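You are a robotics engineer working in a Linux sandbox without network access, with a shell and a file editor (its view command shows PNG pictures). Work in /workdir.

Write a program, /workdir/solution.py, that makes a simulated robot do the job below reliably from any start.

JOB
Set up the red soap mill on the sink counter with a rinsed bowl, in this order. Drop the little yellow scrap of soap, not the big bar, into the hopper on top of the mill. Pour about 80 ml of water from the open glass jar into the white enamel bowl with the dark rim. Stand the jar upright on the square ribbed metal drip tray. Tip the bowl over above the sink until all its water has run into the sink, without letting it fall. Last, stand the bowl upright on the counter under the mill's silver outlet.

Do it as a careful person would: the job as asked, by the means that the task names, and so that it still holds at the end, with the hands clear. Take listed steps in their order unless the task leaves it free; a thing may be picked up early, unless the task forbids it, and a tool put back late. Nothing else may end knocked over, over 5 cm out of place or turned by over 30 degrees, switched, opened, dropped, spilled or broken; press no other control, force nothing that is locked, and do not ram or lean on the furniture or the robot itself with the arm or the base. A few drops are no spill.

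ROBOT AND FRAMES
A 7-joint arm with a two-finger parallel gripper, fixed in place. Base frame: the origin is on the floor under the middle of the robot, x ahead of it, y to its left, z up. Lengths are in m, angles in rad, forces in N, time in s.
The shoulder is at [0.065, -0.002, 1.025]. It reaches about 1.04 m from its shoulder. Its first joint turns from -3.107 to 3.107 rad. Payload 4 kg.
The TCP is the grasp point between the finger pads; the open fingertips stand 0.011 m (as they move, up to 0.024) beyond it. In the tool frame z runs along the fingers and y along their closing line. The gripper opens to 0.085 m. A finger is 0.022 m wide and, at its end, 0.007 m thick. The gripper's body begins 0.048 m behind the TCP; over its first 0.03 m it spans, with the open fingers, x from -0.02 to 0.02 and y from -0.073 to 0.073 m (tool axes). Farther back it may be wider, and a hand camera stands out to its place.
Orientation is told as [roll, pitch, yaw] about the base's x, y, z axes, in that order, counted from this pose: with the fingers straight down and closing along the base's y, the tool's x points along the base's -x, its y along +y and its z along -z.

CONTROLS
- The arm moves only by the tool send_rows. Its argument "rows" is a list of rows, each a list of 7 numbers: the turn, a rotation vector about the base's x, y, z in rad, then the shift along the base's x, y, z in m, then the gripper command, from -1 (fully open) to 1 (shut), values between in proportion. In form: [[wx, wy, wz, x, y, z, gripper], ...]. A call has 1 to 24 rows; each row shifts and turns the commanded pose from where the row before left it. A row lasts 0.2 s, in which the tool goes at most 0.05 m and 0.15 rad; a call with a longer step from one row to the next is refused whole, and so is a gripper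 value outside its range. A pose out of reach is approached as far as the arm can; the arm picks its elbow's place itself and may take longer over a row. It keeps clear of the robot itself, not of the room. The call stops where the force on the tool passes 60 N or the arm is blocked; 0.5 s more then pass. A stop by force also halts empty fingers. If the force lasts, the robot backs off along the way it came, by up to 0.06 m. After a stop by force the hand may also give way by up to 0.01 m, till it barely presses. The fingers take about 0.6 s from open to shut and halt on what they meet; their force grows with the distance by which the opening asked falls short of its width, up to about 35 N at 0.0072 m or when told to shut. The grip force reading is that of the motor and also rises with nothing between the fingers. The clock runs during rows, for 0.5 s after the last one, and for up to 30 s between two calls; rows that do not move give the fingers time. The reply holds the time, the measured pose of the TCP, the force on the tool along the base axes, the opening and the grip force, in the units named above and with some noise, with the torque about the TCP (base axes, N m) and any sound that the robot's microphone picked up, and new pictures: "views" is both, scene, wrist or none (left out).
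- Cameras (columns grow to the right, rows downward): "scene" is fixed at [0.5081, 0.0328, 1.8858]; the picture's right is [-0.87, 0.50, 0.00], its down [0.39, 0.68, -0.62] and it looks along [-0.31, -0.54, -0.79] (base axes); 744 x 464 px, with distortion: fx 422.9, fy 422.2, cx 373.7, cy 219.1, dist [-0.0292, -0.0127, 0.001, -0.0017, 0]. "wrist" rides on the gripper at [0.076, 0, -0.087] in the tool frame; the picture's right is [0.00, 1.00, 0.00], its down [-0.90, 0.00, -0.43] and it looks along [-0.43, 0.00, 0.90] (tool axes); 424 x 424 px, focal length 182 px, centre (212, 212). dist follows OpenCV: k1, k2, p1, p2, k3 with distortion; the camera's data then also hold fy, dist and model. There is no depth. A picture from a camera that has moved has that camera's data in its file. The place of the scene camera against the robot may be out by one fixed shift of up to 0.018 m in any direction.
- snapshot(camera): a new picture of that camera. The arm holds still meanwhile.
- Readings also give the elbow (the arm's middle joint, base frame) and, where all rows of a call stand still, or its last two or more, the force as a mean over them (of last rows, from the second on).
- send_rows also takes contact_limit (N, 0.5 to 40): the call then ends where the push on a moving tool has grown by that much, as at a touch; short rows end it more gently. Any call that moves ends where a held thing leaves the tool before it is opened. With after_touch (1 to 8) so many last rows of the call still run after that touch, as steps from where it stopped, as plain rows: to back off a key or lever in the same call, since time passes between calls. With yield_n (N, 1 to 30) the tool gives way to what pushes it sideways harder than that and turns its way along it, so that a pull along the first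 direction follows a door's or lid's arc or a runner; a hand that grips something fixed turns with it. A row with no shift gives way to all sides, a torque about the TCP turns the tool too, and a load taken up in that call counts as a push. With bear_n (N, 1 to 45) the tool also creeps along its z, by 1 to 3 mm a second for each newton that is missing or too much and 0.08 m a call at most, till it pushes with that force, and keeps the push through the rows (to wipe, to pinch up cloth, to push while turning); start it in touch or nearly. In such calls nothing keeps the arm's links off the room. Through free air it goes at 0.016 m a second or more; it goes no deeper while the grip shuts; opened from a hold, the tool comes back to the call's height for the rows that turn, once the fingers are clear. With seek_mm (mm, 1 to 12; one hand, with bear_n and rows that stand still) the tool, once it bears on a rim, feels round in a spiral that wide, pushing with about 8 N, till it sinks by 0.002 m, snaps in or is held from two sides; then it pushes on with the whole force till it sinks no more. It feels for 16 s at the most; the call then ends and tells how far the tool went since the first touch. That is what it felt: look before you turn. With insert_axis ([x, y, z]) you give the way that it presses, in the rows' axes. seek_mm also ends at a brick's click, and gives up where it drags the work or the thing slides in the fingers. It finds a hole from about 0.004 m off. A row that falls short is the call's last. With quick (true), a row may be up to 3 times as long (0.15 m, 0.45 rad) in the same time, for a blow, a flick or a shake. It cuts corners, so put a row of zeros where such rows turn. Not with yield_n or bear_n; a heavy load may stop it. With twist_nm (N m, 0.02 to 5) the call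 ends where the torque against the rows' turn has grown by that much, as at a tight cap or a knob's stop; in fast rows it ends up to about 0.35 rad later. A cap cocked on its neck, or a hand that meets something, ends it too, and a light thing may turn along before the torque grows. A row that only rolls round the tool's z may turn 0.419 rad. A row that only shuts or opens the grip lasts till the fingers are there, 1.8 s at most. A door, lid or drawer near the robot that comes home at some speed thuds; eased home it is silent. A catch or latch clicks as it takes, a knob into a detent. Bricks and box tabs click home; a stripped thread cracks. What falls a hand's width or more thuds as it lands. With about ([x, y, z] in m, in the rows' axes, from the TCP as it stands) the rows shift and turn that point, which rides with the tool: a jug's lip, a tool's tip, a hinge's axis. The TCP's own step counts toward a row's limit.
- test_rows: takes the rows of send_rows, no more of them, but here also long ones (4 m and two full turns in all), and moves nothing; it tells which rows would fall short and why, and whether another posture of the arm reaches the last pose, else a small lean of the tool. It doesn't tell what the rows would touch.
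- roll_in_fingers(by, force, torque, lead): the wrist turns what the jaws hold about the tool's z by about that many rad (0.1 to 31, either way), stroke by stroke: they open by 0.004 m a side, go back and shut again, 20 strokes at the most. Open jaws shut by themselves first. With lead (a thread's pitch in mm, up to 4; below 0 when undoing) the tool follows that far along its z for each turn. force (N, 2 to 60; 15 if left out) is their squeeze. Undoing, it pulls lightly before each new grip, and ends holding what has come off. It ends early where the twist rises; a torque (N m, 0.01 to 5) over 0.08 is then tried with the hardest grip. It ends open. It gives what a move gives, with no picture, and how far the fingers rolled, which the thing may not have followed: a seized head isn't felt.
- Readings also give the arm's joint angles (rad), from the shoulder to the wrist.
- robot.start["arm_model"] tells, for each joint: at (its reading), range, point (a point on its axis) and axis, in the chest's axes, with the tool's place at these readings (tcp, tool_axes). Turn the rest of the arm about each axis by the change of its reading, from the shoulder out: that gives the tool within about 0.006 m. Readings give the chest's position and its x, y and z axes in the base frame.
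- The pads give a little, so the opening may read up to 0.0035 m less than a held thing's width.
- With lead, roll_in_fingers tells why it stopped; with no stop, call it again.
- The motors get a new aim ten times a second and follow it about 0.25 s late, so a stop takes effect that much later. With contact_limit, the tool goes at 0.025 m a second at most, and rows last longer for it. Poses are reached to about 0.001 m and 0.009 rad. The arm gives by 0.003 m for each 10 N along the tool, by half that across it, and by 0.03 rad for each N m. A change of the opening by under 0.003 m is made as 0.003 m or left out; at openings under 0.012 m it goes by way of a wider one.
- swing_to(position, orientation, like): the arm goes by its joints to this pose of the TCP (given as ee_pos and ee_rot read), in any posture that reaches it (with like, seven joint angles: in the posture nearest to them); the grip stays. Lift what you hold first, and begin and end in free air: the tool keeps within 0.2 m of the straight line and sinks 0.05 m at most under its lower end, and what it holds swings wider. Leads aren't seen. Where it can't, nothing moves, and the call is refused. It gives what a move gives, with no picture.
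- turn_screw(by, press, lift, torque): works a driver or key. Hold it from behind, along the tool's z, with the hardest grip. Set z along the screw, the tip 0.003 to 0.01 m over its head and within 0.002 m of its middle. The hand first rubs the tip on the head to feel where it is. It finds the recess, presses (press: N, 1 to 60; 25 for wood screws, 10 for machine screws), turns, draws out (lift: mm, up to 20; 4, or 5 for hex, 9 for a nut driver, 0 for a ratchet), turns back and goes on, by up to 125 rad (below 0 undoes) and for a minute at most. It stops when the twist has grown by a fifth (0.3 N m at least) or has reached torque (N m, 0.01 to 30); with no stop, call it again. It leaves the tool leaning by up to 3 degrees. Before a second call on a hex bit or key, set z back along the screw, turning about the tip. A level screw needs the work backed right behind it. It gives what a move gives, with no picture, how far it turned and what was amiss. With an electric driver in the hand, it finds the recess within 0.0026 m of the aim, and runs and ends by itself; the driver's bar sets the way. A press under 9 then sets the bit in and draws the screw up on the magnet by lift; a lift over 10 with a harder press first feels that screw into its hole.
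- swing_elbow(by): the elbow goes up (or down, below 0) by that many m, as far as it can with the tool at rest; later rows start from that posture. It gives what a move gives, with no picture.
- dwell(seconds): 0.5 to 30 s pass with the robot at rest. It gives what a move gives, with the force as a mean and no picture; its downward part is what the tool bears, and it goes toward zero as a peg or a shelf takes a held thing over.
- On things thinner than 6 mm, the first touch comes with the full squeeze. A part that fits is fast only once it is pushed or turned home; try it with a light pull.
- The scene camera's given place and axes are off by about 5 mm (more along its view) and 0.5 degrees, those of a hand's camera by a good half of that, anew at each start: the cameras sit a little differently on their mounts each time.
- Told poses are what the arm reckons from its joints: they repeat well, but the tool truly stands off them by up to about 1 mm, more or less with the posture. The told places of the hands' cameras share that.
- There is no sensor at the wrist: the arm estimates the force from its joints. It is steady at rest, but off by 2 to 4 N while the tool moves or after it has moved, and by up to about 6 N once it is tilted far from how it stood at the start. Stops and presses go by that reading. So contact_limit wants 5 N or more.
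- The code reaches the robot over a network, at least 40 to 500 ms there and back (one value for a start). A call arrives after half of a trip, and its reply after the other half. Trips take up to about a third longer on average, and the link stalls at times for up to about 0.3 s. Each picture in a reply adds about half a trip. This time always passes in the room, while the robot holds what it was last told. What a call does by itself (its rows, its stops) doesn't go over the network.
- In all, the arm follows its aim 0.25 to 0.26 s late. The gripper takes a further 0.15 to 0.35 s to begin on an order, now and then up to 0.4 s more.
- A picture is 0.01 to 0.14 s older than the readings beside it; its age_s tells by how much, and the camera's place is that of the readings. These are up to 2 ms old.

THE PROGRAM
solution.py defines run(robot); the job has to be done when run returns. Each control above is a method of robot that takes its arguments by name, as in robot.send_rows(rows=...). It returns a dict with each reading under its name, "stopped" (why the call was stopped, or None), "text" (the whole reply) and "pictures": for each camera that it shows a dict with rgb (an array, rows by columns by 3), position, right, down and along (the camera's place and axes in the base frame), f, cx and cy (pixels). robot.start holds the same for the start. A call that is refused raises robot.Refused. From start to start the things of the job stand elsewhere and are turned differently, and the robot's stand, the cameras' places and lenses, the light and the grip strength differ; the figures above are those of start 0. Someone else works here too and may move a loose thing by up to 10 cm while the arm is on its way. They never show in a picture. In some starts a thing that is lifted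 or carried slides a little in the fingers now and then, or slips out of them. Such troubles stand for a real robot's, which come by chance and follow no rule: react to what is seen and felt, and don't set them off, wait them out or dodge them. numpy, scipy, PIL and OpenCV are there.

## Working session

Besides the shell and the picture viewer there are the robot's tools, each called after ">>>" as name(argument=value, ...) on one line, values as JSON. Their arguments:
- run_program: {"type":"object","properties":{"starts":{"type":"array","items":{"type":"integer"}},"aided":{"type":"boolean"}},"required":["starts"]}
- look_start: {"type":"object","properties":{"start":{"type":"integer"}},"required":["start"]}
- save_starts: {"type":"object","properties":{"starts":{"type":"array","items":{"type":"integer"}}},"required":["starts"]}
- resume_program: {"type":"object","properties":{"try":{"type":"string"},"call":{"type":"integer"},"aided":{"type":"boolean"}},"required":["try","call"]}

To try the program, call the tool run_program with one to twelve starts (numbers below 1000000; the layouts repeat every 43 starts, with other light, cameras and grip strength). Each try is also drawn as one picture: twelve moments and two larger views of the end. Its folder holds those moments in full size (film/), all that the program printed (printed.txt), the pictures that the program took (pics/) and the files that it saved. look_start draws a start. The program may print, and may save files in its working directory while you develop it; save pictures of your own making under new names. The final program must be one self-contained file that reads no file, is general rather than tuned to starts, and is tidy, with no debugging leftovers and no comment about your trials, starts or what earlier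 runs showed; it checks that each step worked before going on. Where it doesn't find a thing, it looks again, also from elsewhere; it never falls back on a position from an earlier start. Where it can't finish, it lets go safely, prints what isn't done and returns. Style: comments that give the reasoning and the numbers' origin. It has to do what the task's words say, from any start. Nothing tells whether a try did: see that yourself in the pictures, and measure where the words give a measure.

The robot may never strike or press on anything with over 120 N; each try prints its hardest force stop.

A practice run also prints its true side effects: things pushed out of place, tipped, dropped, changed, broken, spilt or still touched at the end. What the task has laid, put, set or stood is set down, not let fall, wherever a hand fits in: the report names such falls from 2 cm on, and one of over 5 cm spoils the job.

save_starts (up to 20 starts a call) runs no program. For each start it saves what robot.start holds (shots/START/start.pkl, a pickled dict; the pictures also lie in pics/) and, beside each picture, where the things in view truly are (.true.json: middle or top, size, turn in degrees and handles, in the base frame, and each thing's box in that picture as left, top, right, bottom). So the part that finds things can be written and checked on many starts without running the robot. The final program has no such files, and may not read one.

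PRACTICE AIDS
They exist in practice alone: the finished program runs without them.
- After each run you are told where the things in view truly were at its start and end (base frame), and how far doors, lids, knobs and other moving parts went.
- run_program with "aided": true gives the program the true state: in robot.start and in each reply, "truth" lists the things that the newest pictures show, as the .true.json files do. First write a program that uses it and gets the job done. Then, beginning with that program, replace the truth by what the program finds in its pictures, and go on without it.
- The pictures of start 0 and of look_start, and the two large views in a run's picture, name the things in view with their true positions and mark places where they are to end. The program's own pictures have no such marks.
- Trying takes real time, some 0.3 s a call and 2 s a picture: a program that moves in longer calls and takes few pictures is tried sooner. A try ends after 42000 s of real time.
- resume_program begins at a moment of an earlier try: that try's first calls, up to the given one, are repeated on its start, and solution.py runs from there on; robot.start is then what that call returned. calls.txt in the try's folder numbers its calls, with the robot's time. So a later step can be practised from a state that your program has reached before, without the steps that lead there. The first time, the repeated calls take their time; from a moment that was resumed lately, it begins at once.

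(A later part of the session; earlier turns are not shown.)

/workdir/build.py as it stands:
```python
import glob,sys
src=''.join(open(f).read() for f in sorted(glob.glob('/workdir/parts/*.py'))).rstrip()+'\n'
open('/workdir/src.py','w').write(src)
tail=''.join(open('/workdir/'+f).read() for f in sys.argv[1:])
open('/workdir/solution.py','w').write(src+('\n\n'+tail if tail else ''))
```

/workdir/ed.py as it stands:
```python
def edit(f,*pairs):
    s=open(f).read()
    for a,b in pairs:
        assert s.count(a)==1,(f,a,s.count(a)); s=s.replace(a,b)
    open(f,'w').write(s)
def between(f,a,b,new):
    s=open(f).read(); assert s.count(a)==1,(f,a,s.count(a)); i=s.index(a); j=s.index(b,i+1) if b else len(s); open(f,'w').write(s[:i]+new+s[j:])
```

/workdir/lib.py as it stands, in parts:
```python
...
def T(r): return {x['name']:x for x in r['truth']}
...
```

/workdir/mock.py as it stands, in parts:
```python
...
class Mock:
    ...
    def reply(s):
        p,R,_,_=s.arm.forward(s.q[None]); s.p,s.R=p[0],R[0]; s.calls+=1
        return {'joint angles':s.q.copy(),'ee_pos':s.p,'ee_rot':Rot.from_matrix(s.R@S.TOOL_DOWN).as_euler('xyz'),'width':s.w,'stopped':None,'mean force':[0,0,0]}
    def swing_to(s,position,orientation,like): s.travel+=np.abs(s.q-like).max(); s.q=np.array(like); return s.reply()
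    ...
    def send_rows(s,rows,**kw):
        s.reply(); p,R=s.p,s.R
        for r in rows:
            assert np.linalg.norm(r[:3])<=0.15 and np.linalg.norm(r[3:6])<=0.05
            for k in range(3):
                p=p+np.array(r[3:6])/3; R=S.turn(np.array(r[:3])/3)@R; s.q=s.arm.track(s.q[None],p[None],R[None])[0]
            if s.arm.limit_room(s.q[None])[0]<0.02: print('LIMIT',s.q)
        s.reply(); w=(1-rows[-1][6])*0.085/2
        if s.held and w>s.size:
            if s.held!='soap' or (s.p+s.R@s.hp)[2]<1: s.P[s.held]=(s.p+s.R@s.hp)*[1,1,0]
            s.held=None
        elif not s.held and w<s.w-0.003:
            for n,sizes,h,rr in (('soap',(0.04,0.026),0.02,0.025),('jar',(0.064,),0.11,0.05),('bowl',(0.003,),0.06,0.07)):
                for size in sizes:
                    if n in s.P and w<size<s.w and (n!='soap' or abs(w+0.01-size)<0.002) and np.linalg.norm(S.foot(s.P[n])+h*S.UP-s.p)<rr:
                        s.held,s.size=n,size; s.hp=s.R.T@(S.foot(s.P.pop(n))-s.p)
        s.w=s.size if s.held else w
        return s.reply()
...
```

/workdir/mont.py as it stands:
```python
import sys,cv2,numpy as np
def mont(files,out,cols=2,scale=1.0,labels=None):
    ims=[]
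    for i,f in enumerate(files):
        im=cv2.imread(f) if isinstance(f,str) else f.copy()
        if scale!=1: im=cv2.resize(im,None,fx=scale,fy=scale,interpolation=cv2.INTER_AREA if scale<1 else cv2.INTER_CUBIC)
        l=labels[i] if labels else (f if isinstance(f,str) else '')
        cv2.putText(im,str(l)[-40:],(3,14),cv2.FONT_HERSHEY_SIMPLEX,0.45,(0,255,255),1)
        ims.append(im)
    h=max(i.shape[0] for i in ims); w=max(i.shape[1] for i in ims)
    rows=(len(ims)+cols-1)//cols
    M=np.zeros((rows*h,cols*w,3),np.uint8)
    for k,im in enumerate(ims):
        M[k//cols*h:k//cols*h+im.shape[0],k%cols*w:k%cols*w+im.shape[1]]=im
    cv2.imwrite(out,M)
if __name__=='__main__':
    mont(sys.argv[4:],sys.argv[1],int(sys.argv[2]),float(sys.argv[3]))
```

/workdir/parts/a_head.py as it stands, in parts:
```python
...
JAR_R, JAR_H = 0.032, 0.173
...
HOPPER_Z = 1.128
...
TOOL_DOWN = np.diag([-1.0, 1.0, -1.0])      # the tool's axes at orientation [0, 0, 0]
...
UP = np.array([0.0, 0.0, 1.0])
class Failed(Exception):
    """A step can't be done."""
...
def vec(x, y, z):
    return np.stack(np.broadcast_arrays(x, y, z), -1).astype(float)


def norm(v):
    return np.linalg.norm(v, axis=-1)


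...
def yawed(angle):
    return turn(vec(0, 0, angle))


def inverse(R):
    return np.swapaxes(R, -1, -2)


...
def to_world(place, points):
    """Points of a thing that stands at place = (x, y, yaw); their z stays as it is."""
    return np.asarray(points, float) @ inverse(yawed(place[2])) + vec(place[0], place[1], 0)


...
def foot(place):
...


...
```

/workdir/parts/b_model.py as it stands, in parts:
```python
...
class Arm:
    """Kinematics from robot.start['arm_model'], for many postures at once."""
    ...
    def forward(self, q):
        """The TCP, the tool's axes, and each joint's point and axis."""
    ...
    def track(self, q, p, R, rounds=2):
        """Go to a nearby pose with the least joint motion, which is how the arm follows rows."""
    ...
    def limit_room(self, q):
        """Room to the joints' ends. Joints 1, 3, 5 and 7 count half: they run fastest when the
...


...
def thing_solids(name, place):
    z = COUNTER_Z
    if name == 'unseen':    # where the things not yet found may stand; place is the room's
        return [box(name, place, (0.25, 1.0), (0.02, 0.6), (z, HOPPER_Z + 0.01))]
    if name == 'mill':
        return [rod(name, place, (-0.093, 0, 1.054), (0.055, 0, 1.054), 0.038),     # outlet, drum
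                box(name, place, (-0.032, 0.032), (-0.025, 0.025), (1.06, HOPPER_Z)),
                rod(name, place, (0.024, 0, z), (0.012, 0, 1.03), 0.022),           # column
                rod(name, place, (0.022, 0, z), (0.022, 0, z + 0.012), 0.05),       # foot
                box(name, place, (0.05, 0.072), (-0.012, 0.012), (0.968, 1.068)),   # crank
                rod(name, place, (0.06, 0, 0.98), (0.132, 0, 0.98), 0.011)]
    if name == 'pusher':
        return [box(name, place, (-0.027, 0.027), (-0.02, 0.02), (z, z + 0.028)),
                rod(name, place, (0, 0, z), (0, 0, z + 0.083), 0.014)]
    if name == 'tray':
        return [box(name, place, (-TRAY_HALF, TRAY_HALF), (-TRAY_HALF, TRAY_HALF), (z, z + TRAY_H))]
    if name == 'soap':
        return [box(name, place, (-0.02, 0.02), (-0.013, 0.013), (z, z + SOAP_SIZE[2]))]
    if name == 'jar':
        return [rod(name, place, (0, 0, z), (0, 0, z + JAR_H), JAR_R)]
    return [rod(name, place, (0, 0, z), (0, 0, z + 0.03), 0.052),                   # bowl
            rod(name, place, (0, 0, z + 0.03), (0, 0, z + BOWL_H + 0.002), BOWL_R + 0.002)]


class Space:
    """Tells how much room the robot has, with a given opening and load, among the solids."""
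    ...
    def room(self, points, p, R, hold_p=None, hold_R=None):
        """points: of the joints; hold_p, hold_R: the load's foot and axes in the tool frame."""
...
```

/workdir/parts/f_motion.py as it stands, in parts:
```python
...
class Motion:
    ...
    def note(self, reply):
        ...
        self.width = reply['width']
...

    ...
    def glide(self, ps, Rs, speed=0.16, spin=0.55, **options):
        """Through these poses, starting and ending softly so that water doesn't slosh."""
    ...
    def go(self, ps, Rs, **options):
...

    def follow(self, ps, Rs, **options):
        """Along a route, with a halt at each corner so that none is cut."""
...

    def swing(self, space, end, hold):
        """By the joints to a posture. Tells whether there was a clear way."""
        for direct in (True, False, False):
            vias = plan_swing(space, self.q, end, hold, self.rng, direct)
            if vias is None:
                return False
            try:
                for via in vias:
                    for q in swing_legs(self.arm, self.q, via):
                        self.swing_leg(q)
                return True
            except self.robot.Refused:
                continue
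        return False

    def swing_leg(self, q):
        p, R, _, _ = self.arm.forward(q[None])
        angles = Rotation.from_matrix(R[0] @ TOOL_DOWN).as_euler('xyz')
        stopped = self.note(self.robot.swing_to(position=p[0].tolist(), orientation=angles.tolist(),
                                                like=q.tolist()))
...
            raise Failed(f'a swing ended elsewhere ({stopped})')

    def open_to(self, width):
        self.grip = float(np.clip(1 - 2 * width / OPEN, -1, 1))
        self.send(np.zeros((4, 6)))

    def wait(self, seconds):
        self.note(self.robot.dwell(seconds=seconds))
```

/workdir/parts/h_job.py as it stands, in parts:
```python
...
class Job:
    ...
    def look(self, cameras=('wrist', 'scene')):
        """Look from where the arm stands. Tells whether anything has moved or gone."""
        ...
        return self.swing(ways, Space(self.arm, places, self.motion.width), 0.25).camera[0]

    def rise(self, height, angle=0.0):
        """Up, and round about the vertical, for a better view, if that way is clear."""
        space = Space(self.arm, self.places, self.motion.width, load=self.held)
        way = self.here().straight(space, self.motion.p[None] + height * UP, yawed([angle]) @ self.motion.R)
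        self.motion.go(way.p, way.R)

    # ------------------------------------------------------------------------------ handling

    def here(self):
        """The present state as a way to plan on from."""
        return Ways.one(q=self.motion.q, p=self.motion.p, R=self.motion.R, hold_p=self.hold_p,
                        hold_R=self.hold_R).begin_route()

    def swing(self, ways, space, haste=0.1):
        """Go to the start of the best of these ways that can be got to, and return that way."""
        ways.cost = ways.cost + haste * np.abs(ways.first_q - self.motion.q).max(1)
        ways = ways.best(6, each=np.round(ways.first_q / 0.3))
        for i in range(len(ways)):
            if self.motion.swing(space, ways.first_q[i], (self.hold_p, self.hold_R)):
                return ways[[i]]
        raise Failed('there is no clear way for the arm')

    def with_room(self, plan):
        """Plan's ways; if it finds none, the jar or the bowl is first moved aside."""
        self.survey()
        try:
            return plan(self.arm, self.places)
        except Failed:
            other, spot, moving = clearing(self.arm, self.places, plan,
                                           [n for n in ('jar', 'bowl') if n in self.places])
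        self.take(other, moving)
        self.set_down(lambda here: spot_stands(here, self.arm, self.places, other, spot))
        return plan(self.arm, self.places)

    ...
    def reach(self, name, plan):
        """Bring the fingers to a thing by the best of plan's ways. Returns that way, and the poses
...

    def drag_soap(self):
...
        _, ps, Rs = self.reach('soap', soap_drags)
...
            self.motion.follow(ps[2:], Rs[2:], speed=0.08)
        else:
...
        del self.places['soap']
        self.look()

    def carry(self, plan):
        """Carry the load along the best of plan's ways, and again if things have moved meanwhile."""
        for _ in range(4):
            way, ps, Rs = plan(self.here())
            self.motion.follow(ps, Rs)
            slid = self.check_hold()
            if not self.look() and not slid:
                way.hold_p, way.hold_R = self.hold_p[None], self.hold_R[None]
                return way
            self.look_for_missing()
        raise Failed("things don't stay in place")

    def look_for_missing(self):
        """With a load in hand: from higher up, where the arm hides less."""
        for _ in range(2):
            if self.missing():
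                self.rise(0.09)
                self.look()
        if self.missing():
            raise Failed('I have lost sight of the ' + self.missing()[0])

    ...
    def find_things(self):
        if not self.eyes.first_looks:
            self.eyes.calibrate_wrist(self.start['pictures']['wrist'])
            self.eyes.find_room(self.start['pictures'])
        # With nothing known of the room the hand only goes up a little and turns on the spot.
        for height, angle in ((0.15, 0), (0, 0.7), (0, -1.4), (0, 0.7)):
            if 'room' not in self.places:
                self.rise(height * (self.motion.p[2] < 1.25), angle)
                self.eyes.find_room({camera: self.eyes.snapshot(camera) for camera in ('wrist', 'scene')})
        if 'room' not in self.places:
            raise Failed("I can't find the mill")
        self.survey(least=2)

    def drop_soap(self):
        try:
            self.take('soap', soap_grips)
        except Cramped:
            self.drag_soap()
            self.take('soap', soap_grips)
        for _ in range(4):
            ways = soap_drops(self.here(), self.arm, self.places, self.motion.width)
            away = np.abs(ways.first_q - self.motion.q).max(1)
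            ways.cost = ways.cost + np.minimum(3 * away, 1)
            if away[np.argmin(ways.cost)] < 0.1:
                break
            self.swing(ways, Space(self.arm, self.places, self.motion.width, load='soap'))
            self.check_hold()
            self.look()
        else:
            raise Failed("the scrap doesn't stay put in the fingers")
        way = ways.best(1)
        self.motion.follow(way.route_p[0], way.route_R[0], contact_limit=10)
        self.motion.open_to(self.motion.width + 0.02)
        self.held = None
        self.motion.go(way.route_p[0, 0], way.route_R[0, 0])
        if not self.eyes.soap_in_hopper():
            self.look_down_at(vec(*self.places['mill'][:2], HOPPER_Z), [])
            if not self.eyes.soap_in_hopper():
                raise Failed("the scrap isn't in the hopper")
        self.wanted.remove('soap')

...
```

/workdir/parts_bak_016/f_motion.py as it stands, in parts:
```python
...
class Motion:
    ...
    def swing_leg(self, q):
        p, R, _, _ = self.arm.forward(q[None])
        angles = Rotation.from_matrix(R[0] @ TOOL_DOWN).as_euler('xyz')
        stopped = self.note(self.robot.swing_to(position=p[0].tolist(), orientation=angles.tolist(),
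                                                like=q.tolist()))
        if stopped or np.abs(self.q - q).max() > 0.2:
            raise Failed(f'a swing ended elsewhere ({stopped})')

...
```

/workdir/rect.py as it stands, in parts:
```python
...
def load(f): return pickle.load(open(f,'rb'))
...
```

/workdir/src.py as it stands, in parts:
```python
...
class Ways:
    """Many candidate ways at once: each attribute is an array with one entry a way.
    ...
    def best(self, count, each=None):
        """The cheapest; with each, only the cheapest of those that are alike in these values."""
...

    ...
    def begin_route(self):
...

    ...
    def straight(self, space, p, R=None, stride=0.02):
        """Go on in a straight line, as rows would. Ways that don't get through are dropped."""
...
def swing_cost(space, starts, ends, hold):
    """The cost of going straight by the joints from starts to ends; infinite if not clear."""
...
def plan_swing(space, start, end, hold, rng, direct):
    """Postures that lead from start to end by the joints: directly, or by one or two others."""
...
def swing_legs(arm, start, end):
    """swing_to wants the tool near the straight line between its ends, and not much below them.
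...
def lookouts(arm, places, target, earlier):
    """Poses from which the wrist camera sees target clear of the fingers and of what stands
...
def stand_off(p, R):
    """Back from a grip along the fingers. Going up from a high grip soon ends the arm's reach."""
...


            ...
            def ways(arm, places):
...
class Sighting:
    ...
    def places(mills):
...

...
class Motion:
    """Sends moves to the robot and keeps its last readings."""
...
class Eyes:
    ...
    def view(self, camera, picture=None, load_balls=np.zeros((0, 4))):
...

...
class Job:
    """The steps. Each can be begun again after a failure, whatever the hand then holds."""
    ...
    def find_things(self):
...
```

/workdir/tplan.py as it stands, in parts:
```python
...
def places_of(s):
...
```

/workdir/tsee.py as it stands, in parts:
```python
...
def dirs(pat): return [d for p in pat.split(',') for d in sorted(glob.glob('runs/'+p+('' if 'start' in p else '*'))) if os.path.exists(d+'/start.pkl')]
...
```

>>> run_program(starts=[38,12], aided=true)

```text
start 38: the program ran to its end; ended at 137 s after 73 calls; force stops 0; side effects: none; picture: runs/018_start38/film.png
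truly, at the start (base frame, m): soap end middle [0.112, -0.619, 0.916], turned 96.0 degrees; soap mill hopper top [0.057, -0.693, 1.086], turned -135.0 degrees; glass jar middle [0.19, -0.517, 0.996], turned -45.0 degrees; enamel bowl middle [0.301, -0.583, 0.94], turned 41.0 degrees; drip tray top [0.419, -0.716, 0.911], turned 135.0 degrees; sink bowl middle [0.683, -0.302, 0.752], turned -135.0 degrees; mill catch spot top [0.119, -0.631, 0.91], turned 135.0 degrees
truly, at the end (base frame, m): soap end middle [0.076, -0.533, 0.916], turned 96.0 degrees; soap mill hopper top [0.057, -0.693, 1.086], turned -135.0 degrees; glass jar middle [0.19, -0.517, 0.996], turned -45.0 degrees; enamel bowl middle [0.301, -0.583, 0.94], turned 41.0 degrees; drip tray top [0.419, -0.716, 0.911], turned 135.0 degrees; sink bowl middle [0.683, -0.302, 0.752], turned -135.0 degrees; mill catch spot top [0.119, -0.631, 0.91], turned 135.0 degrees; soap mill crank middle [0.045, -0.705, 1.045], turned to -0.0 degrees (shut 0.0, open 360.0); soap mill pusher middle [0.177, -0.771, 0.951], turned -135.0 degrees; top wash counter drawer middle [0.119, -0.767, 0.787], slid to 0.0 (shut 0.0, open 0.475)
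truly, parts that move: tap spout turns from 0 (shut) to 60 (open) degrees: 0 at the start, 0 to 0 on the way, 0 at the end; iron water filter tap turns from 0 (shut) to 90 (open) degrees: 0 at the start, 0 to 0 on the way, 0 at the end; soap mill crank turns from 0 (shut) to 360 (open) degrees: -0 at the start, -0 to -0 on the way, -0 at the end; conditioner dispenser plunger slides from 0 (shut) to 22 (open) mm: -0 at the start, -0 to -0 on the way, -0 at the end; top wash counter drawer slides from 0 (shut) to 475 (open) mm: 0 at the start, 0 to 0 on the way, 0 at the end; detergent dispenser plunger slides from 0 (shut) to 22 (open) mm: -0 at the start, -0 to -0 on the way, -0 at the end; second wash counter drawer slides from 0 (shut) to 475 (open) mm: 0 at the start, 0 to 0 on the way, 0 at the end
  change at call 6 [('bowl', 'new'), ('jar', 'new')]
  change at call 28 [('soap', 'new')]
drag (array([ 0.112, -0.619,  0.916]), 96.0) (array([ 0.061, -0.532,  0.916]), 96.0)
     drag_soap>glide>through>send [ 0.097  -0.6094  0.9438] [0.632, 0.955, -3.124] [0.4, 0.0, 0.9] None
     p>follow>go>glide>through>send [ 0.048  -0.524   0.9435] [0.642, 0.959, -3.116] [2.4, -1.1, 3.7] None
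     p>follow>go>glide>through>send [ 0.045  -0.5217  0.9518] [0.618, 0.937, 3.138] [1.5, -0.2, -2.2] None
     p>follow>go>glide>through>send [-0.0093 -0.4732  0.9947] [0.626, 0.955, -3.124] [1.5, 1.0, -3.7] None
  change at call 44 [('soap', 'new')]
drag (array([ 0.061, -0.532,  0.916]), 96.0) (array([ 0.093, -0.505,  0.916]), 96.0)
     drag_soap>glide>through>send [ 0.0521 -0.5238  0.9468] [-0.002, 0.793, 2.349] [1.0, -0.6, 4.8] None
     p>follow>go>glide>through>send [ 0.0817 -0.4993  0.9468] [0.011, 0.784, 2.358] [-1.5, -1.4, 6.0] None
     p>follow>go>glide>through>send [ 0.0862 -0.496   0.9526] [-0.007, 0.775, 2.347] [0.5, -0.1, -2.4] None
     p>follow>go>glide>through>send [ 0.0407 -0.4552  1.0172] [-0.007, 0.785, 2.352] [1.2, -0.7, -1.0] None
  STOP 56 drag_soap>glide>through>send stopped in row 11: the force on the tool changed by as much as was asked; the commanded pose now lies on the row's line, as far along as the tool got [0.7, 0.5, -0.6]
  change at call 61 [('soap', 'new')]
drag (array([ 0.093, -0.505,  0.916]), 96.0) (array([ 0.076, -0.533,  0.916]), 96.0)
     drag_soap>glide>through>send [ 0.0851 -0.4961  0.9468] [-0.002, 0.789, 2.342] [0.7, 0.5, -0.6] stopped in row 11: the force on the tool changed by as much as was asked; the commanded pose now lies on the row's line, as far along as the tool got
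     p>follow>go>glide>through>send [ 0.0636 -0.5304  0.9469] [-0.002, 0.791, 2.351] [1.9, 0.1, 0.0] None
     p>follow>go>glide>through>send [ 0.0654 -0.5302  0.9563] [0.005, 0.779, 2.347] [1.9, -0.8, -3.2] None
     p>follow>go>glide>through>send [ 0.0232 -0.4868  1.0169] [0.0, 0.785, 2.34] [2.4, 0.0, -3.2] None
calls 61 pictures 24 t 133.1 cpu 22

start 12: the program ran to its end; ended at 100 s after 67 calls; force stops 0; side effects: none; picture: runs/018_start12/film.png
truly, at the start (base frame, m): soap end middle [0.065, -0.638, 0.916], turned 13.0 degrees; soap mill hopper top [0.021, -0.728, 1.086], turned -135.0 degrees; glass jar middle [0.165, -0.593, 0.996], turned 42.0 degrees; enamel bowl middle [0.226, -0.477, 0.94], turned -118.0 degrees; drip tray top [0.335, -0.74, 0.911], turned 135.0 degrees; sink bowl middle [0.648, -0.337, 0.752], turned -135.0 degrees; mill catch spot top [0.083, -0.666, 0.91], turned 135.0 degrees; sponge middle [0.763, 0.084, 0.926]; sponge middle [0.835, 0.156, 0.926]; kettle switch middle [0.931, -0.064, 0.948], turned to 0.0 degrees (shut 0.0, open 14.0)
truly, at the end (base frame, m): soap end middle [0.077, -0.525, 0.916], turned 13.0 degrees; soap mill hopper top [0.021, -0.728, 1.086], turned -135.0 degrees; glass jar middle [0.165, -0.593, 0.996], turned 42.0 degrees; enamel bowl middle [0.226, -0.477, 0.94], turned -118.0 degrees; drip tray top [0.335, -0.74, 0.911], turned 135.0 degrees; sink bowl middle [0.648, -0.337, 0.752], turned -135.0 degrees; mill catch spot top [0.083, -0.666, 0.91], turned 135.0 degrees; soap mill crank middle [0.009, -0.74, 1.045], turned to -0.0 degrees (shut 0.0, open 360.0); soap mill pusher middle [0.141, -0.806, 0.951], turned -135.0 degrees; top wash counter drawer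 middle [0.083, -0.803, 0.787], slid to 0.0 (shut 0.0, open 0.475); ribbed drip tray middle [0.335, -0.74, 0.916], turned 135.0 degrees
truly, parts that move: kettle switch turns from 0 (shut) to 14 (open) degrees: 0 at the start, 0 to 0 on the way, 0 at the end; tap spout turns from 0 (shut) to 60 (open) degrees: 0 at the start, 0 to 0 on the way, 0 at the end; iron water filter tap turns from 0 (shut) to 90 (open) degrees: 0 at the start, 0 to 0 on the way, 0 at the end; soap mill crank turns from 0 (shut) to 360 (open) degrees: -0 at the start, -0 to -0 on the way, -0 at the end; conditioner dispenser plunger slides from 0 (shut) to 22 (open) mm: -0 at the start, -0 to -0 on the way, -0 at the end; top wash counter drawer slides from 0 (shut) to 475 (open) mm: 0 at the start, 0 to 0 on the way, 0 at the end; second wash counter drawer slides from 0 (shut) to 475 (open) mm: 0 at the start, 0 to 0 on the way, 0 at the end
  change at call 23 [('soap', 'new')]
drag (array([ 0.065, -0.638,  0.916]), 13.0) (array([ 0.083, -0.538,  0.916]), 14.0)
     drag_soap>glide>through>send [ 0.0581 -0.6319  0.9462] [0.005, -0.787, -0.796] [3.4, 1.4, 6.2] None
     p>follow>go>glide>through>send [ 0.0762 -0.5336  0.9462] [-0.005, -0.783, -0.78] [2.8, -2.3, 6.1] None
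     p>follow>go>glide>through>send [ 0.0766 -0.5315  0.9532] [-0.001, -0.777, -0.782] [3.5, 0.7, 0.0] None
     p>follow>go>glide>through>send [ 0.0338 -0.4906  1.0172] [0.0, -0.791, -0.786] [2.3, -0.3, 0.1] None
  change at call 39 [('soap', 'new')]
drag (array([ 0.083, -0.538,  0.916]), 14.0) (array([ 0.045, -0.552,  0.916]), 14.0)
     drag_soap>glide>through>send [ 0.0751 -0.531   0.9463] [0.0, -0.79, -0.796] [2.9, 0.7, 5.2] None
     p>follow>go>glide>through>send [ 0.0397 -0.5447  0.946 ] [0.0, -0.792, -0.794] [5.2, 0.3, 5.9] None
     p>follow>go>glide>through>send [ 0.0371 -0.5444  0.9544] [-0.002, -0.778, -0.794] [2.2, -1.8, 0.9] None
     p>follow>go>glide>through>send [-0.0045 -0.5017  1.017 ] [0.004, -0.785, -0.8] [3.7, -0.3, 0.2] None
  STOP 50 drag_soap>glide>through>send stopped in row 11: the force on the tool changed by as much as was asked; the commanded pose now lies on the row's line, as far along as the tool got [2.5, 0.1, 1.6]
  change at call 55 [('soap', 'new')]
drag (array([ 0.045, -0.552,  0.916]), 14.0) (array([ 0.077, -0.525,  0.916]), 13.0)
     drag_soap>glide>through>send [ 0.0373 -0.5456  0.9462] [0.0, -0.785, -0.785] [2.5, 0.1, 1.6] stopped in row 11: the force on the tool changed by as much as was asked; the commanded pose now lies on the row's line, as far along as the tool got
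     p>follow>go>glide>through>send [ 0.0695 -0.519   0.946 ] [-0.002, -0.787, -0.791] [1.8, -1.0, 3.2] None
     p>follow>go>glide>through>send [ 0.0679 -0.5197  0.9563] [0.002, -0.785, -0.786] [2.7, 0.1, -1.0] None
     p>follow>go>glide>through>send [ 0.0265 -0.477   1.0169] [0.001, -0.787, -0.787] [3.4, -1.6, 0.0] None
calls 55 pictures 24 t 98.4 cpu 17
```

```bash
cd /workdir && export OMP_NUM_THREADS=1 OPENBLAS_NUM_THREADS=1 && python3 - <<'E'
from ed import *
between('parts/h_job.py','    def drag_soap(self','    def carry','''    def drag_soap(self):
        """The rubber pads hold the scrap better than the counter does: a few newtons are enough."""
        _, ps, Rs = self.reach('soap', soap_drags)
        if self.motion.glide(ps[0] - 0.007 * UP, Rs[0], speed=0.008, contact_limit=6):
            self.motion.go(vec(*ps[1, :2], self.motion.p[2] - 0.0015), Rs[1], speed=0.04)
            self.motion.follow(ps[2:], Rs[2:], speed=0.08)
        else:
            self.motion.go(stand_off(ps[0], Rs[0]), Rs[0], speed=0.08)
        del self.places['soap']
        self.look()

''')
edit('parts/f_motion.py',("""        if stopped or np.abs(self.q - q).max() > 0.2:
""","""        if stopped or self.arm.apart(q[None], self.q)[0] > 0.04:
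"""))
edit('parts/a_head.py',) 
edit('parts/b_model.py',) 
E
grep -n "def balls" parts/*.py; cat ts1.py; cat > ts2.py <<'E'
from tsee import *
import sys
out=[]
for d in dirs(sys.argv[1]):
    arm=S.Arm(pickle.load(open(d+'/start.pkl','rb')))
    for n,name,who,kw,r in pickle.load(open(d+'/log.pkl','rb')):
        if name=='swing_to':
            q=np.array([kw['like'],r['joint angles']]); pts=arm.forward(q)[2]; out.append((np.abs(q[0]-q[1]).max(),S.norm(pts[0]-pts[1])[[3,5]].max(),np.abs(q[0]-q[1])[[0,2]].max(),np.abs(q[0]-q[1])[[4,6]].max(),q[0,1],q[0,5]))
o=np.array(out); print(len(o)); print(o[np.argsort(-o[:,0])[:8]].round(3)); print(o[np.argsort(-o[:,1])[:4]].round(3))
E
python3 ts2.py 012,013,014,015,016,017,018
```

```text
parts/b_model.py:67:    def balls(self, q, width):
from tsee import *
import sys
for d in dirs(sys.argv[1]):
    L=pickle.load(open(d+'/log.pkl','rb')); st=pickle.load(open(d+'/start.pkl','rb')); arm=S.Arm(st); prev=st
    for c,name,who,kw,r in L:
        if name=='swing_to':
            e=np.abs(np.array(r['joint angles'])-kw['like']).max()
            if e>0.2: print(d[5:],c,who[-50:],'err %.2f'%e,'dt %.1f'%(r['t']-prev['t']),'\n   from',np.round(prev['joint angles'],2),'\n   like',np.round(kw['like'],2),'\n   got ',np.round(r['joint angles'],2), np.round(np.array(r['ee_pos'])-kw['position'],3), [l for l in r['text'].split('\n') if ':' not in l or len(l)>70][:3])
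        prev=r
print(arm.low,arm.high)
524
[[ 0.447  0.003  0.447  0.029  0.006 -0.162]
 [ 0.227  0.002  0.227  0.008 -0.008  0.914]
 [ 0.215  0.001  0.215  0.005 -0.008  0.917]
 [ 0.198  0.001  0.198  0.007 -0.007  0.917]
 [ 0.174  0.003  0.174  0.017  0.046  0.285]
 [ 0.165  0.002  0.014  0.165  0.854 -0.027]
 [ 0.139  0.002  0.139  0.011  0.005  0.751]
 [ 0.134  0.016  0.134  0.034 -0.281  1.086]]
[[ 0.111  0.016  0.111  0.047 -0.235  1.791]
 [ 0.134  0.016  0.134  0.034 -0.281  1.086]
 [ 0.07   0.014  0.07   0.026  0.307  1.368]
 [ 0.06   0.013  0.06   0.026  0.486 -1.739]]
```

```bash
cd /workdir && export OMP_NUM_THREADS=1 OPENBLAS_NUM_THREADS=1 && python3 - <<'E'
from ed import *
edit('parts/b_model.py',('''    def balls(self, q, width):''','''    def apart(self, postures, q):
        """How far the elbow, the wrist or the hand's far parts stand from where they do at q."""
        p, R, points, _ = self.forward(np.vstack([postures, q]))
        marks = np.concatenate([points[:, 3:], p[:, None] + 0.2 * inverse(R)], 1)
        return norm(marks[:-1] - marks[-1]).max(1)

    def balls(self, q, width):'''))
between('parts/f_motion.py','    def swing(self','    def open_to','''    def swing(self, space, end, hold):
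        """By the joints to a posture. Tells whether there was a clear way."""
        direct = True
        for _ in range(4):
            vias = plan_swing(space, self.q, end, hold, self.rng, direct)
            if vias is None:
                break
            try:
                for q in (q for via in vias for q in swing_legs(self.arm, self.q, via)):
                    self.swing_leg(q)
                    # Where two joints lie in line, the robot shares out their turn in its own way.
                    # The rest of the swing has then to be checked anew.
                    if np.abs(self.q - q).max() > 0.2:
                        break
            except self.robot.Refused:
                direct = False
            if self.arm.apart(end, self.q)[0] < 0.025:
                return True
        return False

    def swing_leg(self, q):
        (p,), (R,), _, _ = self.arm.forward(q[None])
        angles = Rotation.from_matrix(R @ TOOL_DOWN).as_euler('xyz')
        stopped = self.note(self.robot.swing_to(position=p.tolist(), orientation=angles.tolist(),
                                                like=q.tolist()))
        if stopped:
            raise Failed(f'a swing was stopped ({stopped})')

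''')
edit('parts/h_job.py',("""            away = np.abs(ways.first_q - self.motion.q).max(1)
            ways.cost = ways.cost + np.minimum(3 * away, 1)
            if away[np.argmin(ways.cost)] < 0.1:
""","""            away = self.arm.apart(ways.first_q, self.motion.q)
            ways.cost = ways.cost + np.minimum(8 * away, 1)
            if away[np.argmin(ways.cost)] < 0.04:
"""))
E
python3 build.py dev_truth.py dev_log.py; cat runs/016_start123/printed.txt | head; cat > t123.py <<'E'
from tsee import *
d='runs/016_start123'; L=pickle.load(open(d+'/log.pkl','rb')); st=pickle.load(open(d+'/start.pkl','rb')); V=[pickle.load(open(f,'rb')) for f in sorted(glob.glob(d+'/v*.pkl'))[:8]]
print(st['ee_pos'],st['joint angles'])
for l in L[:8]: print(l[0],l[1],l[2][-60:],l[4]['ee_pos'])
for v in V: print(v['call'],v['who'][:50],list(v['places']))
E
python3 t123.py
```

```text
finding the things: there is no clear way for the arm
  change at call 9 [('jar', 'new'), ('pusher', 'new'), ('tray', 'new')]
  level 58.8 call 64
  goal 30.1 tilt 90.8
  level 32.3 call 73
Poured about 74 ml.
  slid bowl call 101 [ 5.4 -0.2 -2.4] [-1.1  0.6  0. ]
All steps are done.
calls 126 pictures 53 t 223.7 cpu 50
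[0.3738, -0.0023, 1.1294] [-1.944, -0.452, -1.272, 1.569, -0.436, 1.7, -2.498]
1 send_rows recover>back_off>open_to>send [0.3738, -0.0023, 1.1294]
3 swing_to recover>survey>look_down_at>swing>swing>swing_leg [0.2634, -0.168, 1.1403]
4 swing_to recover>survey>look_down_at>swing>swing>swing_leg [0.1036, -0.2163, 1.1365]
5 swing_to recover>survey>look_down_at>swing>swing>swing_leg [0.2621, -0.3008, 1.2773]
6 swing_to recover>survey>look_down_at>swing>swing>swing_leg [0.5026, -0.212, 1.3779]
7 swing_to recover>survey>look_down_at>swing>swing>swing_leg [0.5226, -0.2383, 1.2428]
10 swing_to find_things>survey>look_down_at>swing>swing>swing_leg [0.5256, -0.2372, 1.243]
13 swing_to find_things>survey>look_down_at>swing>swing>swing_leg [0.5625, -0.4384, 1.164]
2 recover>_look2>look>look>snapshot ['mill', 'room']
8 recover>survey>_look2>look>look>snapshot ['mill', 'room', 'bowl', 'soap']
9 recover>survey>_look2>look>look>snapshot ['mill', 'room', 'bowl', 'soap']
11 find_things>survey>_look2>look>look>snapshot ['mill', 'room', 'bowl', 'soap', 'jar', 'tray', 'pusher']
12 find_things>survey>_look2>look>look>snapshot ['mill', 'room', 'bowl', 'soap', 'jar', 'tray', 'pusher']
14 find_things>survey>_look2>look>look>snapshot ['mill', 'room', 'bowl', 'soap', 'jar', 'tray', 'pusher']
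15 find_things>survey>_look2>look>look>snapshot ['mill', 'room', 'bowl', 'soap', 'jar', 'tray', 'pusher']
18 drop_soap>take>pick>_look2>look>look>snapshot ['mill', 'room', 'bowl', 'soap', 'jar', 'tray', 'pusher']
```

```bash
cd /workdir && export OMP_NUM_THREADS=1 OPENBLAS_NUM_THREADS=1 && cat > tst.py <<'E'
from tsee import *
from tplan import places_of
def one(n):
    st=pickle.load(open(f'shots/{n}/start.pkl','rb')); arm=S.Arm(st); T=places_of(n%43); P={k:T[k] for k in('room','mill')}; P['unseen']=P['room']; sp=S.Space(arm,P); q=np.array(st['joint angles'])
    p,R,pts,_=arm.forward(q[None]); room=sp.room(pts,p,R)[0]; near=''
    for so in list(sp.solids):
        s2=S.Space(arm,P); s2.solids=[so]
        if s2.room(pts,p,R)[0]<0.03: near+=so.name+' '
    ways=S.lookouts(arm,P,S.to_world(P['room'],[0.5,0.2,0.94]),[]); ways.cost=ways.cost+0.25*np.abs(ways.first_q-q).max(1); ways=ways.best(6,each=np.round(ways.first_q/0.3)); rng=np.random.default_rng(0)
    r=[S.plan_swing(sp,q,e,(None,None),rng,True) for e in ways.first_q[:3]]
    return '%d:%d %s%s'%(n,room*1000,near,''.join(str(len(x)) if x else 'X' for x in r))
from multiprocessing import Pool
with Pool(2) as p: print('; '.join(p.map(one,range(43))))
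E
python3 tst.py
```

```text
0:35 212; 1:-14 unseen 222; 2:30 221; 3:35 222; 4:35 121; 5:35 222; 6:-14 unseen 222; 7:-20 unseen 222; 8:35 221; 9:16 unseen XXX; 10:-20 unseen 222; 11:35 222; 12:35 222; 13:35 111; 14:16 unseen 222; 15:18 unseen X2X; 16:-20 unseen 222; 17:-20 unseen 2X2; 18:35 111; 19:18 unseen 222; 20:35 121; 21:35 111; 22:35 111; 23:-20 mill unseen 222; 24:4 unseen 222; 25:35 222; 26:35 222; 27:35 221; 28:35 222; 29:35 112; 30:35 111; 31:35 222; 32:35 111; 33:35 121; 34:35 222; 35:21 unseen 223; 36:-19 unseen 122; 37:23 unseen X22; 38:35 212; 39:-20 unseen 222; 40:35 XX2; 41:35 111; 42:-20 unseen 222
```

```bash
cd /workdir && export OMP_NUM_THREADS=1 OPENBLAS_NUM_THREADS=1 && python3 - <<'E'
s=open('tst.py').read()
s=s.replace("    p,R,pts,_=arm.forward(q[None]); room","""    p,R,_,_=arm.forward(q[None])
    try: q=S.Ways.one(q=q,p=p[0],R=R[0]).begin_route().straight(S.Space(arm,{k:T[k] for k in('room','mill')}),p+0.08*S.UP).q[0]
    except S.Failed: print('norise',n)
    p,R,pts,_=arm.forward(q[None]); room""")
open('tst2.py','w').write(s)
E
python3 tst2.py
```

```text
norise 13
norise 14
norise 15
norise 16
norise 30
norise 32
norise 35
norise 42
norise 8
norise 9
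norise 18
norise 19
norise 21
norise 22
norise 29
norise 40
norise 41
0:35 211; 1:35 111; 2:35 111; 3:35 122; 4:35 121; 5:35 222; 6:35 111; 7:35 111; 8:35 221; 9:16 unseen XXX; 10:35 111; 11:35 222; 12:35 221; 13:35 111; 14:16 unseen 222; 15:18 unseen X2X; 16:-20 unseen 222; 17:35 121; 18:35 111; 19:18 unseen 222; 20:35 111; 21:35 111; 22:35 111; 23:35 111; 24:35 111; 25:35 222; 26:35 222; 27:35 121; 28:35 222; 29:35 112; 30:35 111; 31:35 121; 32:35 111; 33:9 cupboard 212; 34:35 221; 35:21 unseen 223; 36:9 cupboard 222; 37:29 mast XXX; 38:35 112; 39:35 111; 40:35 XX2; 41:35 111; 42:-20 unseen 222
```

```bash
cd /workdir && export OMP_NUM_THREADS=1 OPENBLAS_NUM_THREADS=1 && cat > tst3.py <<'E'
from tsee import *
from tplan import places_of
np.set_printoptions(precision=2,suppress=True,linewidth=200)
for n in (0,1,8,9,13,15,37,40):
    st=pickle.load(open(f'shots/{n}/start.pkl','rb')); arm=S.Arm(st); T=places_of(n%43); P={k:T[k] for k in('room','mill')}; q=np.array(st['joint angles'])[None]
    p,R,pts,_=arm.forward(q); o=[]
    for k in range(5):
        q2=arm.track(q,p+0.02*k*S.UP,R); a,b,pts,_=arm.forward(q2); best=(1,'')
        for so in S.Space(arm,P).solids:
            s2=S.Space(arm,P); s2.solids=[so]; best=min(best,(round(float(s2.room(pts,a,b)[0]),3),so.name))
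        o.append((best,round(float(np.abs(q2-q).max()),2))); q=q2
    print(n,np.array(st['joint angles']),'elbow',pts[0,3],'lim %.2f'%arm.limit_room(q)[0],o[0],o[-1])
print(arm.low,arm.high)
E
python3 tst3.py
```

```text
0 [ 1.19  0.46  1.99  1.62 -0.43  1.71 -2.36] elbow [0.14 0.15 1.41] lim 0.11 ((0.035, 'counter'), 0.0) ((0.035, 'counter'), 0.07)
1 [-0.38  0.4  -0.83  1.21  0.29  1.64  2.76] elbow [ 0.22 -0.05  1.41] lim 0.12 ((0.035, 'counter'), 0.0) ((0.035, 'counter'), 0.09)
8 [-1.22  0.61 -1.92  1.57  0.58  1.77  2.5 ] elbow [ 0.13 -0.2   1.39] lim 0.06 ((0.035, 'counter'), 0.0) ((0.035, 'counter'), 0.08)
9 [-1.93 -0.61 -1.14  1.57 -0.56  1.81 -2.42] elbow [0.14 0.2  1.39] lim 0.02 ((0.035, 'counter'), 0.0) ((0.035, 'counter'), 0.07)
13 [-0.15 -0.    0.    1.59  0.    1.55 -2.99] elbow [ 0.07 -0.01  1.45] lim 0.03 ((0.035, 'counter'), 0.0) ((0.035, 'counter'), 0.07)
15 [-1.89 -0.53 -1.2   1.57 -0.5   1.75 -2.5 ] elbow [0.12 0.18 1.4 ] lim 0.07 ((0.035, 'counter'), 0.0) ((0.035, 'counter'), 0.07)
37 [-1.94 -0.45 -1.27  1.57 -0.43  1.7  -2.5 ] elbow [0.12 0.16 1.41] lim 0.11 ((0.035, 'counter'), 0.0) ((0.03, 'mast'), 0.08)
40 [-2.21 -0.64 -1.12  1.57 -0.59  1.83 -2.13] elbow [0.2  0.18 1.38] lim 0.00 ((0.035, 'counter'), 0.0) ((0.035, 'counter'), 0.08)
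[-3.05 -2.2  -3.05  0.03 -3.05 -2.04 -3.05] [3.05 2.2  3.05 2.53 3.05 2.04 3.05]
```

```bash
cd /workdir && export OMP_NUM_THREADS=1 OPENBLAS_NUM_THREADS=1 && python3 - <<'E'
from ed import *
edit('parts/b_model.py',("(z, HOPPER_Z + 0.01))]","(z, z + JAR_H + 0.005))]"))
between('parts/h_job.py','    def rise(self','    # ------------------------------------------------------------------------------ handling','''    def shift_view(self, height, angle=0.0):
        """Up, and round about the vertical, for another view. The hand stays if that isn't clear."""
        space = Space(self.arm, self.places, self.motion.width, load=self.held)
        try:
            way = self.here().straight(space, self.motion.p[None] + height * UP, yawed([angle]) @ self.motion.R)
        except Failed:
            return
        self.motion.go(way.p, way.R)

''')
s=open('parts/h_job.py').read().replace('self.rise(','self.shift_view('); open('parts/h_job.py','w').write(s)
edit('parts/h_job.py',("for height, angle in ((0.15, 0), (0, 0.7), (0, -1.4), (0, 0.7)):","for height, angle in ((0.05, 0), (0.1, 0), (0, 0.7), (0, -1.4), (0, -0.7)):"))
E
python3 build.py dev_truth.py dev_log.py; python3 tst.py
```

```text
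0:35 121; 1:30 111; 2:35 111; 3:35 222; 4:35 211; 5:35 222; 6:30 111; 7:29 unseen 111; 8:35 122; 9:35 XXX; 10:29 unseen 111; 11:35 222; 12:35 221; 13:35 112; 14:35 121; 15:35 XXX; 16:29 unseen 112; 17:29 unseen 111; 18:35 111; 19:35 112; 20:35 112; 21:35 111; 22:35 122; 23:5 mill unseen 222; 24:33 111; 25:35 221; 26:35 222; 27:35 122; 28:35 222; 29:35 311; 30:35 112; 31:35 222; 32:35 211; 33:35 111; 34:35 221; 35:35 222; 36:30 112; 37:35 33X; 38:35 121; 39:29 unseen 121; 40:35 XX2; 41:35 111; 42:29 unseen 111
```

```bash
cd /workdir && export OMP_NUM_THREADS=1 OPENBLAS_NUM_THREADS=1 && cat > tst4.py <<'E'
from tsee import *
from tplan import places_of
np.set_printoptions(precision=2,suppress=True,linewidth=200)
for n in (9,15,37,40):
    st=pickle.load(open(f'shots/{n}/start.pkl','rb')); arm=S.Arm(st); T=places_of(n%43); P={k:T[k] for k in('room','mill')}; P['unseen']=P['room']; sp=S.Space(arm,P); q=np.array(st['joint angles'])
    ways=S.lookouts(arm,P,S.to_world(P['room'],[0.5,0.2,0.94]),[]); ways.cost=ways.cost+0.25*np.abs(ways.first_q-q).max(1); w=ways.best(6,each=np.round(ways.first_q/0.3))
    print(n,q)
    for e in w.first_q[:2]:
        o=[]
        for s in np.linspace(0,1,11):
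            a,b,pts,_=arm.forward((q+(e-q)*s)[None]); best=(1,'')
            for so in sp.solids:
                s2=S.Space(arm,P); s2.solids=[so]; best=min(best,(round(float(s2.room(pts,a,b)[0]),3),so.name))
            o.append('%s%d'%(best[1][:4],best[0]*1000) if best[0]<0.03 else '.')
        print('  ',e,o)
    c=S.swing_cost(sp,np.tile(q,(len(ways),1)),ways.first_q,(None,None)); print('   direct',np.isfinite(c).sum(),'of',len(ways), 'best cost',ways.cost.min(),ways.cost[np.isfinite(c)].min(initial=99))
E
python3 tst4.py
```

```text
9 [-1.93 -0.61 -1.14  1.57 -0.56  1.81 -2.42]
   [-0.85  0.51 -1.34  1.27  0.91  1.65 -1.36] ['.', '.', 'mast8', 'mast-8', 'mast-8', 'mast22', '.', '.', '.', '.', '.']
   [-0.1   0.24  0.    1.29  0.34  1.37 -0.97] ['.', '.', 'mast-8', 'mast-33', 'mast-27', 'mast-3', 'mast19', '.', '.', '.', '.']
   direct 31 of 469 best cost 0.694617205474203 1.0270895887268845
15 [-1.89 -0.53 -1.2   1.57 -0.5   1.75 -2.5 ]
   [-0.94  0.52 -1.31  1.24  0.91  1.6  -1.25] ['.', 'mast19', 'mast-2', 'mast-13', 'mast2', '.', '.', '.', '.', '.', '.']
   [-0.22  0.26  0.    1.27  0.31  1.34 -0.86] ['.', 'mast21', 'mast-10', 'mast-21', 'mast-11', 'mast4', 'mast28', '.', '.', '.', '.']
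   direct 17 of 480 best cost 0.6620592005499166 1.306875250047262
37 [-1.94 -0.45 -1.27  1.57 -0.43  1.7  -2.5 ]
   [-1.    0.53 -1.26  1.19  0.89  1.57 -1.13] ['.', 'mast9', 'mast-10', 'mast-9', 'mast17', '.', '.', '.', '.', '.', '.']
   [-0.24  0.45  0.    0.98  0.38  1.54 -1.14] ['.', 'mast7', 'mast-9', 'mast-10', 'mast11', '.', '.', '.', '.', '.', '.']
   direct 22 of 467 best cost 0.6522343218871184 1.1851724248882334
40 [-2.21 -0.64 -1.12  1.57 -0.59  1.83 -2.13]
   [-0.56  0.47 -1.51  1.4   0.68  1.34 -0.54] ['.', '.', 'mast22', 'mast-4', 'mast-12', 'mast11', '.', '.', '.', '.', '.']
   [-0.5   0.41 -1.51  1.15  0.63  1.56 -0.45] ['.', '.', 'mast24', 'mast-2', 'mast-13', 'mast3', '.', '.', '.', '.', '.']
   direct 13 of 426 best cost 0.7212926418716495 1.633314788354452
```

```bash
cd /workdir && export OMP_NUM_THREADS=1 OPENBLAS_NUM_THREADS=1 && python3 - <<'E'
from ed import *
between('parts/h_job.py','    def swing(self, ways','    def with_room','''    def swing(self, ways, space, haste=0.1):
        """Go to the start of the best of these ways that can be got to, and return that way.
        haste: the cost of a radian's swing; a detour counts as four."""
        q, hold = self.motion.q, (self.hold_p, self.hold_R)
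        ways.cost = ways.cost + haste * np.abs(ways.first_q - q).max(1)
        ways = ways.best(200)
        detour = np.isinf(swing_cost(space, np.tile(q, (len(ways), 1)), ways.first_q, hold))
        ways.cost = ways.cost + 4 * haste * detour
        ways = ways.best(8, each=np.round(ways.first_q / 0.3))
        for i in range(len(ways)):
            if self.motion.swing(space, ways.first_q[i], hold):
                return ways[[i]]
        raise Failed('there is no clear way for the arm')

''')
edit('mock.py',("""        s.reply(); w=(1-rows[-1][6])*0.085/2
""","""        s.reply(); w=(1-rows[-1][6])*0.085/2
        if w==0 and 'soap' in s.P:
            tip=s.p+s.R[:,2]*0.024; near=np.linalg.norm(tip-S.foot(s.P['soap']))<0.028
            if getattr(s,'dragging',False): s.P['soap']=s.P['soap']+(s.p-p0)*[1,1,0]; s.dragging=False
            elif kw.get('contact_limit')==6 and near: s.dragging=True; s.w=w; return {**s.reply(),'stopped':'touch'}
"""),("s.reply(); p,R=s.p,s.R\n","s.reply(); p,R=s.p,s.R; p0=p\n"))
E
python3 build.py dev_truth.py dev_log.py; time python3 mock.py "range(43)" | awk '{ if ($0 ~ /\| Poured about [0-9]+ ml. \/ All steps are done.$/) {printf "%s:%s/%s/%s ", $1,$3,$5,$7} else print "\n" $0 }'
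```

```text
Still running in the background as job /tmp/bash_jobs.1000/d68981b2885d (pid 8253).
```

```bash
cat /tmp/bash_jobs.1000/d68981b2885d/stdout /tmp/bash_jobs.1000/d68981b2885d/stderr
```

```text
0:172/12/28 1:160/8/23 2:165/9/32 3:169/10/28 4:168/10/28 5:166/11/29 6:211/10/41 7:169/9/29 8:174/13/33 9:168/13/23 10:168/13/31 11:166/11/31 12:167/12/29 13:164/9/27 14:168/10/23 15:167/11/26 16:211/15/60 17:170/14/32 18:167/12/29 19:171/11/22 20:164/8/29 21:166/10/30 22:209/10/42 23:207/12/26 24:167/10/22 25:165/10/30 26:171/15/27 27:168/12/28 28:238/12/49 29:169/10/29 30:167/11/29 31:165/9/29 32:167/13/25 33:164/9/24 34:164/9/29 35:168/10/23 36:165/11/24 37:166/12/24 38:214/12/35 39:166/11/24 
40  calls 16 swing 3 cpu 76 | finding the things: there is no clear way for the arm / finding the things: there is no clear way for the arm / finding the things: there is no clear way for the arm / finding the things: there is no clear way for the arm / finding the things: there is no clear way for the arm / Not done: finding the things; the soap scrap into the hopper; 80 ml into the bowl; the jar onto the tray; the bowl emptied over the sink; the bowl under the outlet
41:214/14/33 42:166/8/22 
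real	11m13.796s
user	21m5.135s
sys	0m47.754s
```

```bash
cd /workdir && export OMP_NUM_THREADS=1 OPENBLAS_NUM_THREADS=1 && cat > t40.py <<'E'
import mock,numpy as np,src as S,traceback
np.set_printoptions(precision=2,suppress=True,linewidth=200)
P=mock.places_of(40); m=mock.Mock(40,P); j=S.Job(m)
o=S.Motion.swing
def sw(self,space,end,hold):
    q=self.q.copy(); r=o(self,space,end,hold); print(q,end,r,'room %.3f'%space.room(*[space.arm.forward(q[None])[i] for i in (2,0,1)])[0]); return r
S.Motion.swing=sw
try: j.find_things()
except S.Failed: print(traceback.format_exc()[-900:])
print(list(j.places))
E
python3 t40.py
```

```text
[-2.21 -0.64 -1.12  1.57 -0.59  1.83 -2.13] [-1.81 -0.43 -1.23  1.82  2.06 -1.36 -1.68] True room 0.035
[-1.81 -0.43 -1.23  1.82  2.06 -1.36 -1.68] [ 0.38  0.68 -0.    0.59  0.37  1.66 -1.01] False room 0.021
[-1.81 -0.43 -1.23  1.82  2.06 -1.36 -1.68] [ 0.64  0.73  0.86  0.61 -0.26  1.65 -0.78] False room 0.021
[-1.81 -0.43 -1.23  1.82  2.06 -1.36 -1.68] [ 0.28  0.51  0.    0.88  0.23  1.43 -0.36] False room 0.021
[-1.81 -0.43 -1.23  1.82  2.06 -1.36 -1.68] [ 0.71  0.6   1.01  0.9  -0.41  1.46 -0.02] False room 0.021
[-1.81 -0.43 -1.23  1.82  2.06 -1.36 -1.68] [ 0.16  0.77 -0.85  0.57  1.01  1.8  -1.18] False room 0.021
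[-1.81 -0.43 -1.23  1.82  2.06 -1.36 -1.68] [-0.11  0.65 -0.99  0.85  0.88  1.6  -0.64] False room 0.021
[-1.81 -0.43 -1.23  1.82  2.06 -1.36 -1.68] [ 0.37  0.7  -0.    0.53  0.35  1.7  -0.72] False room 0.021
[-1.81 -0.43 -1.23  1.82  2.06 -1.36 -1.68] [ 0.6   0.74  0.84  0.55 -0.28  1.69 -0.51] False room 0.021
Traceback (most recent call last):
  File "/workdir/t40.py", line 8, in <module>
    try: j.find_things()
         ~~~~~~~~~~~~~^^
  File "/workdir/src.py", line 1778, in find_things
    self.survey(least=2)
    ~~~~~~~~~~~^^^^^^^^^
  File "/workdir/src.py", line 1562, in survey
    earlier.append(self.look_down_at(to_world(self.places['room'], [x, y, COUNTER_Z + 0.03]), earlier))
                   ~~~~~~~~~~~~~~~~~^^^^^^^^^^^^^^^^^^^^^^^^^^^^^^^^^^^^^^^^^^^^^^^^^^^^^^^^^^^^^^^^^^
  File "/workdir/src.py", line 1590, in look_down_at
    return self.swing(ways, Space(self.arm, places, self.motion.width), 0.25).camera[0]
           ~~~~~~~~~~^^^^^^^^^^^^^^^^^^^^^^^^^^^^^^^^^^^^^^^^^^^^^^^^^^^^^^^^
  File "/workdir/src.py", line 1620, in swing
    raise Failed('there is no clear way for the arm')
src.Failed: there is no clear way for the arm

['room', 'mill', 'bowl', 'jar', 'tray', 'pusher', 'soap']
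```

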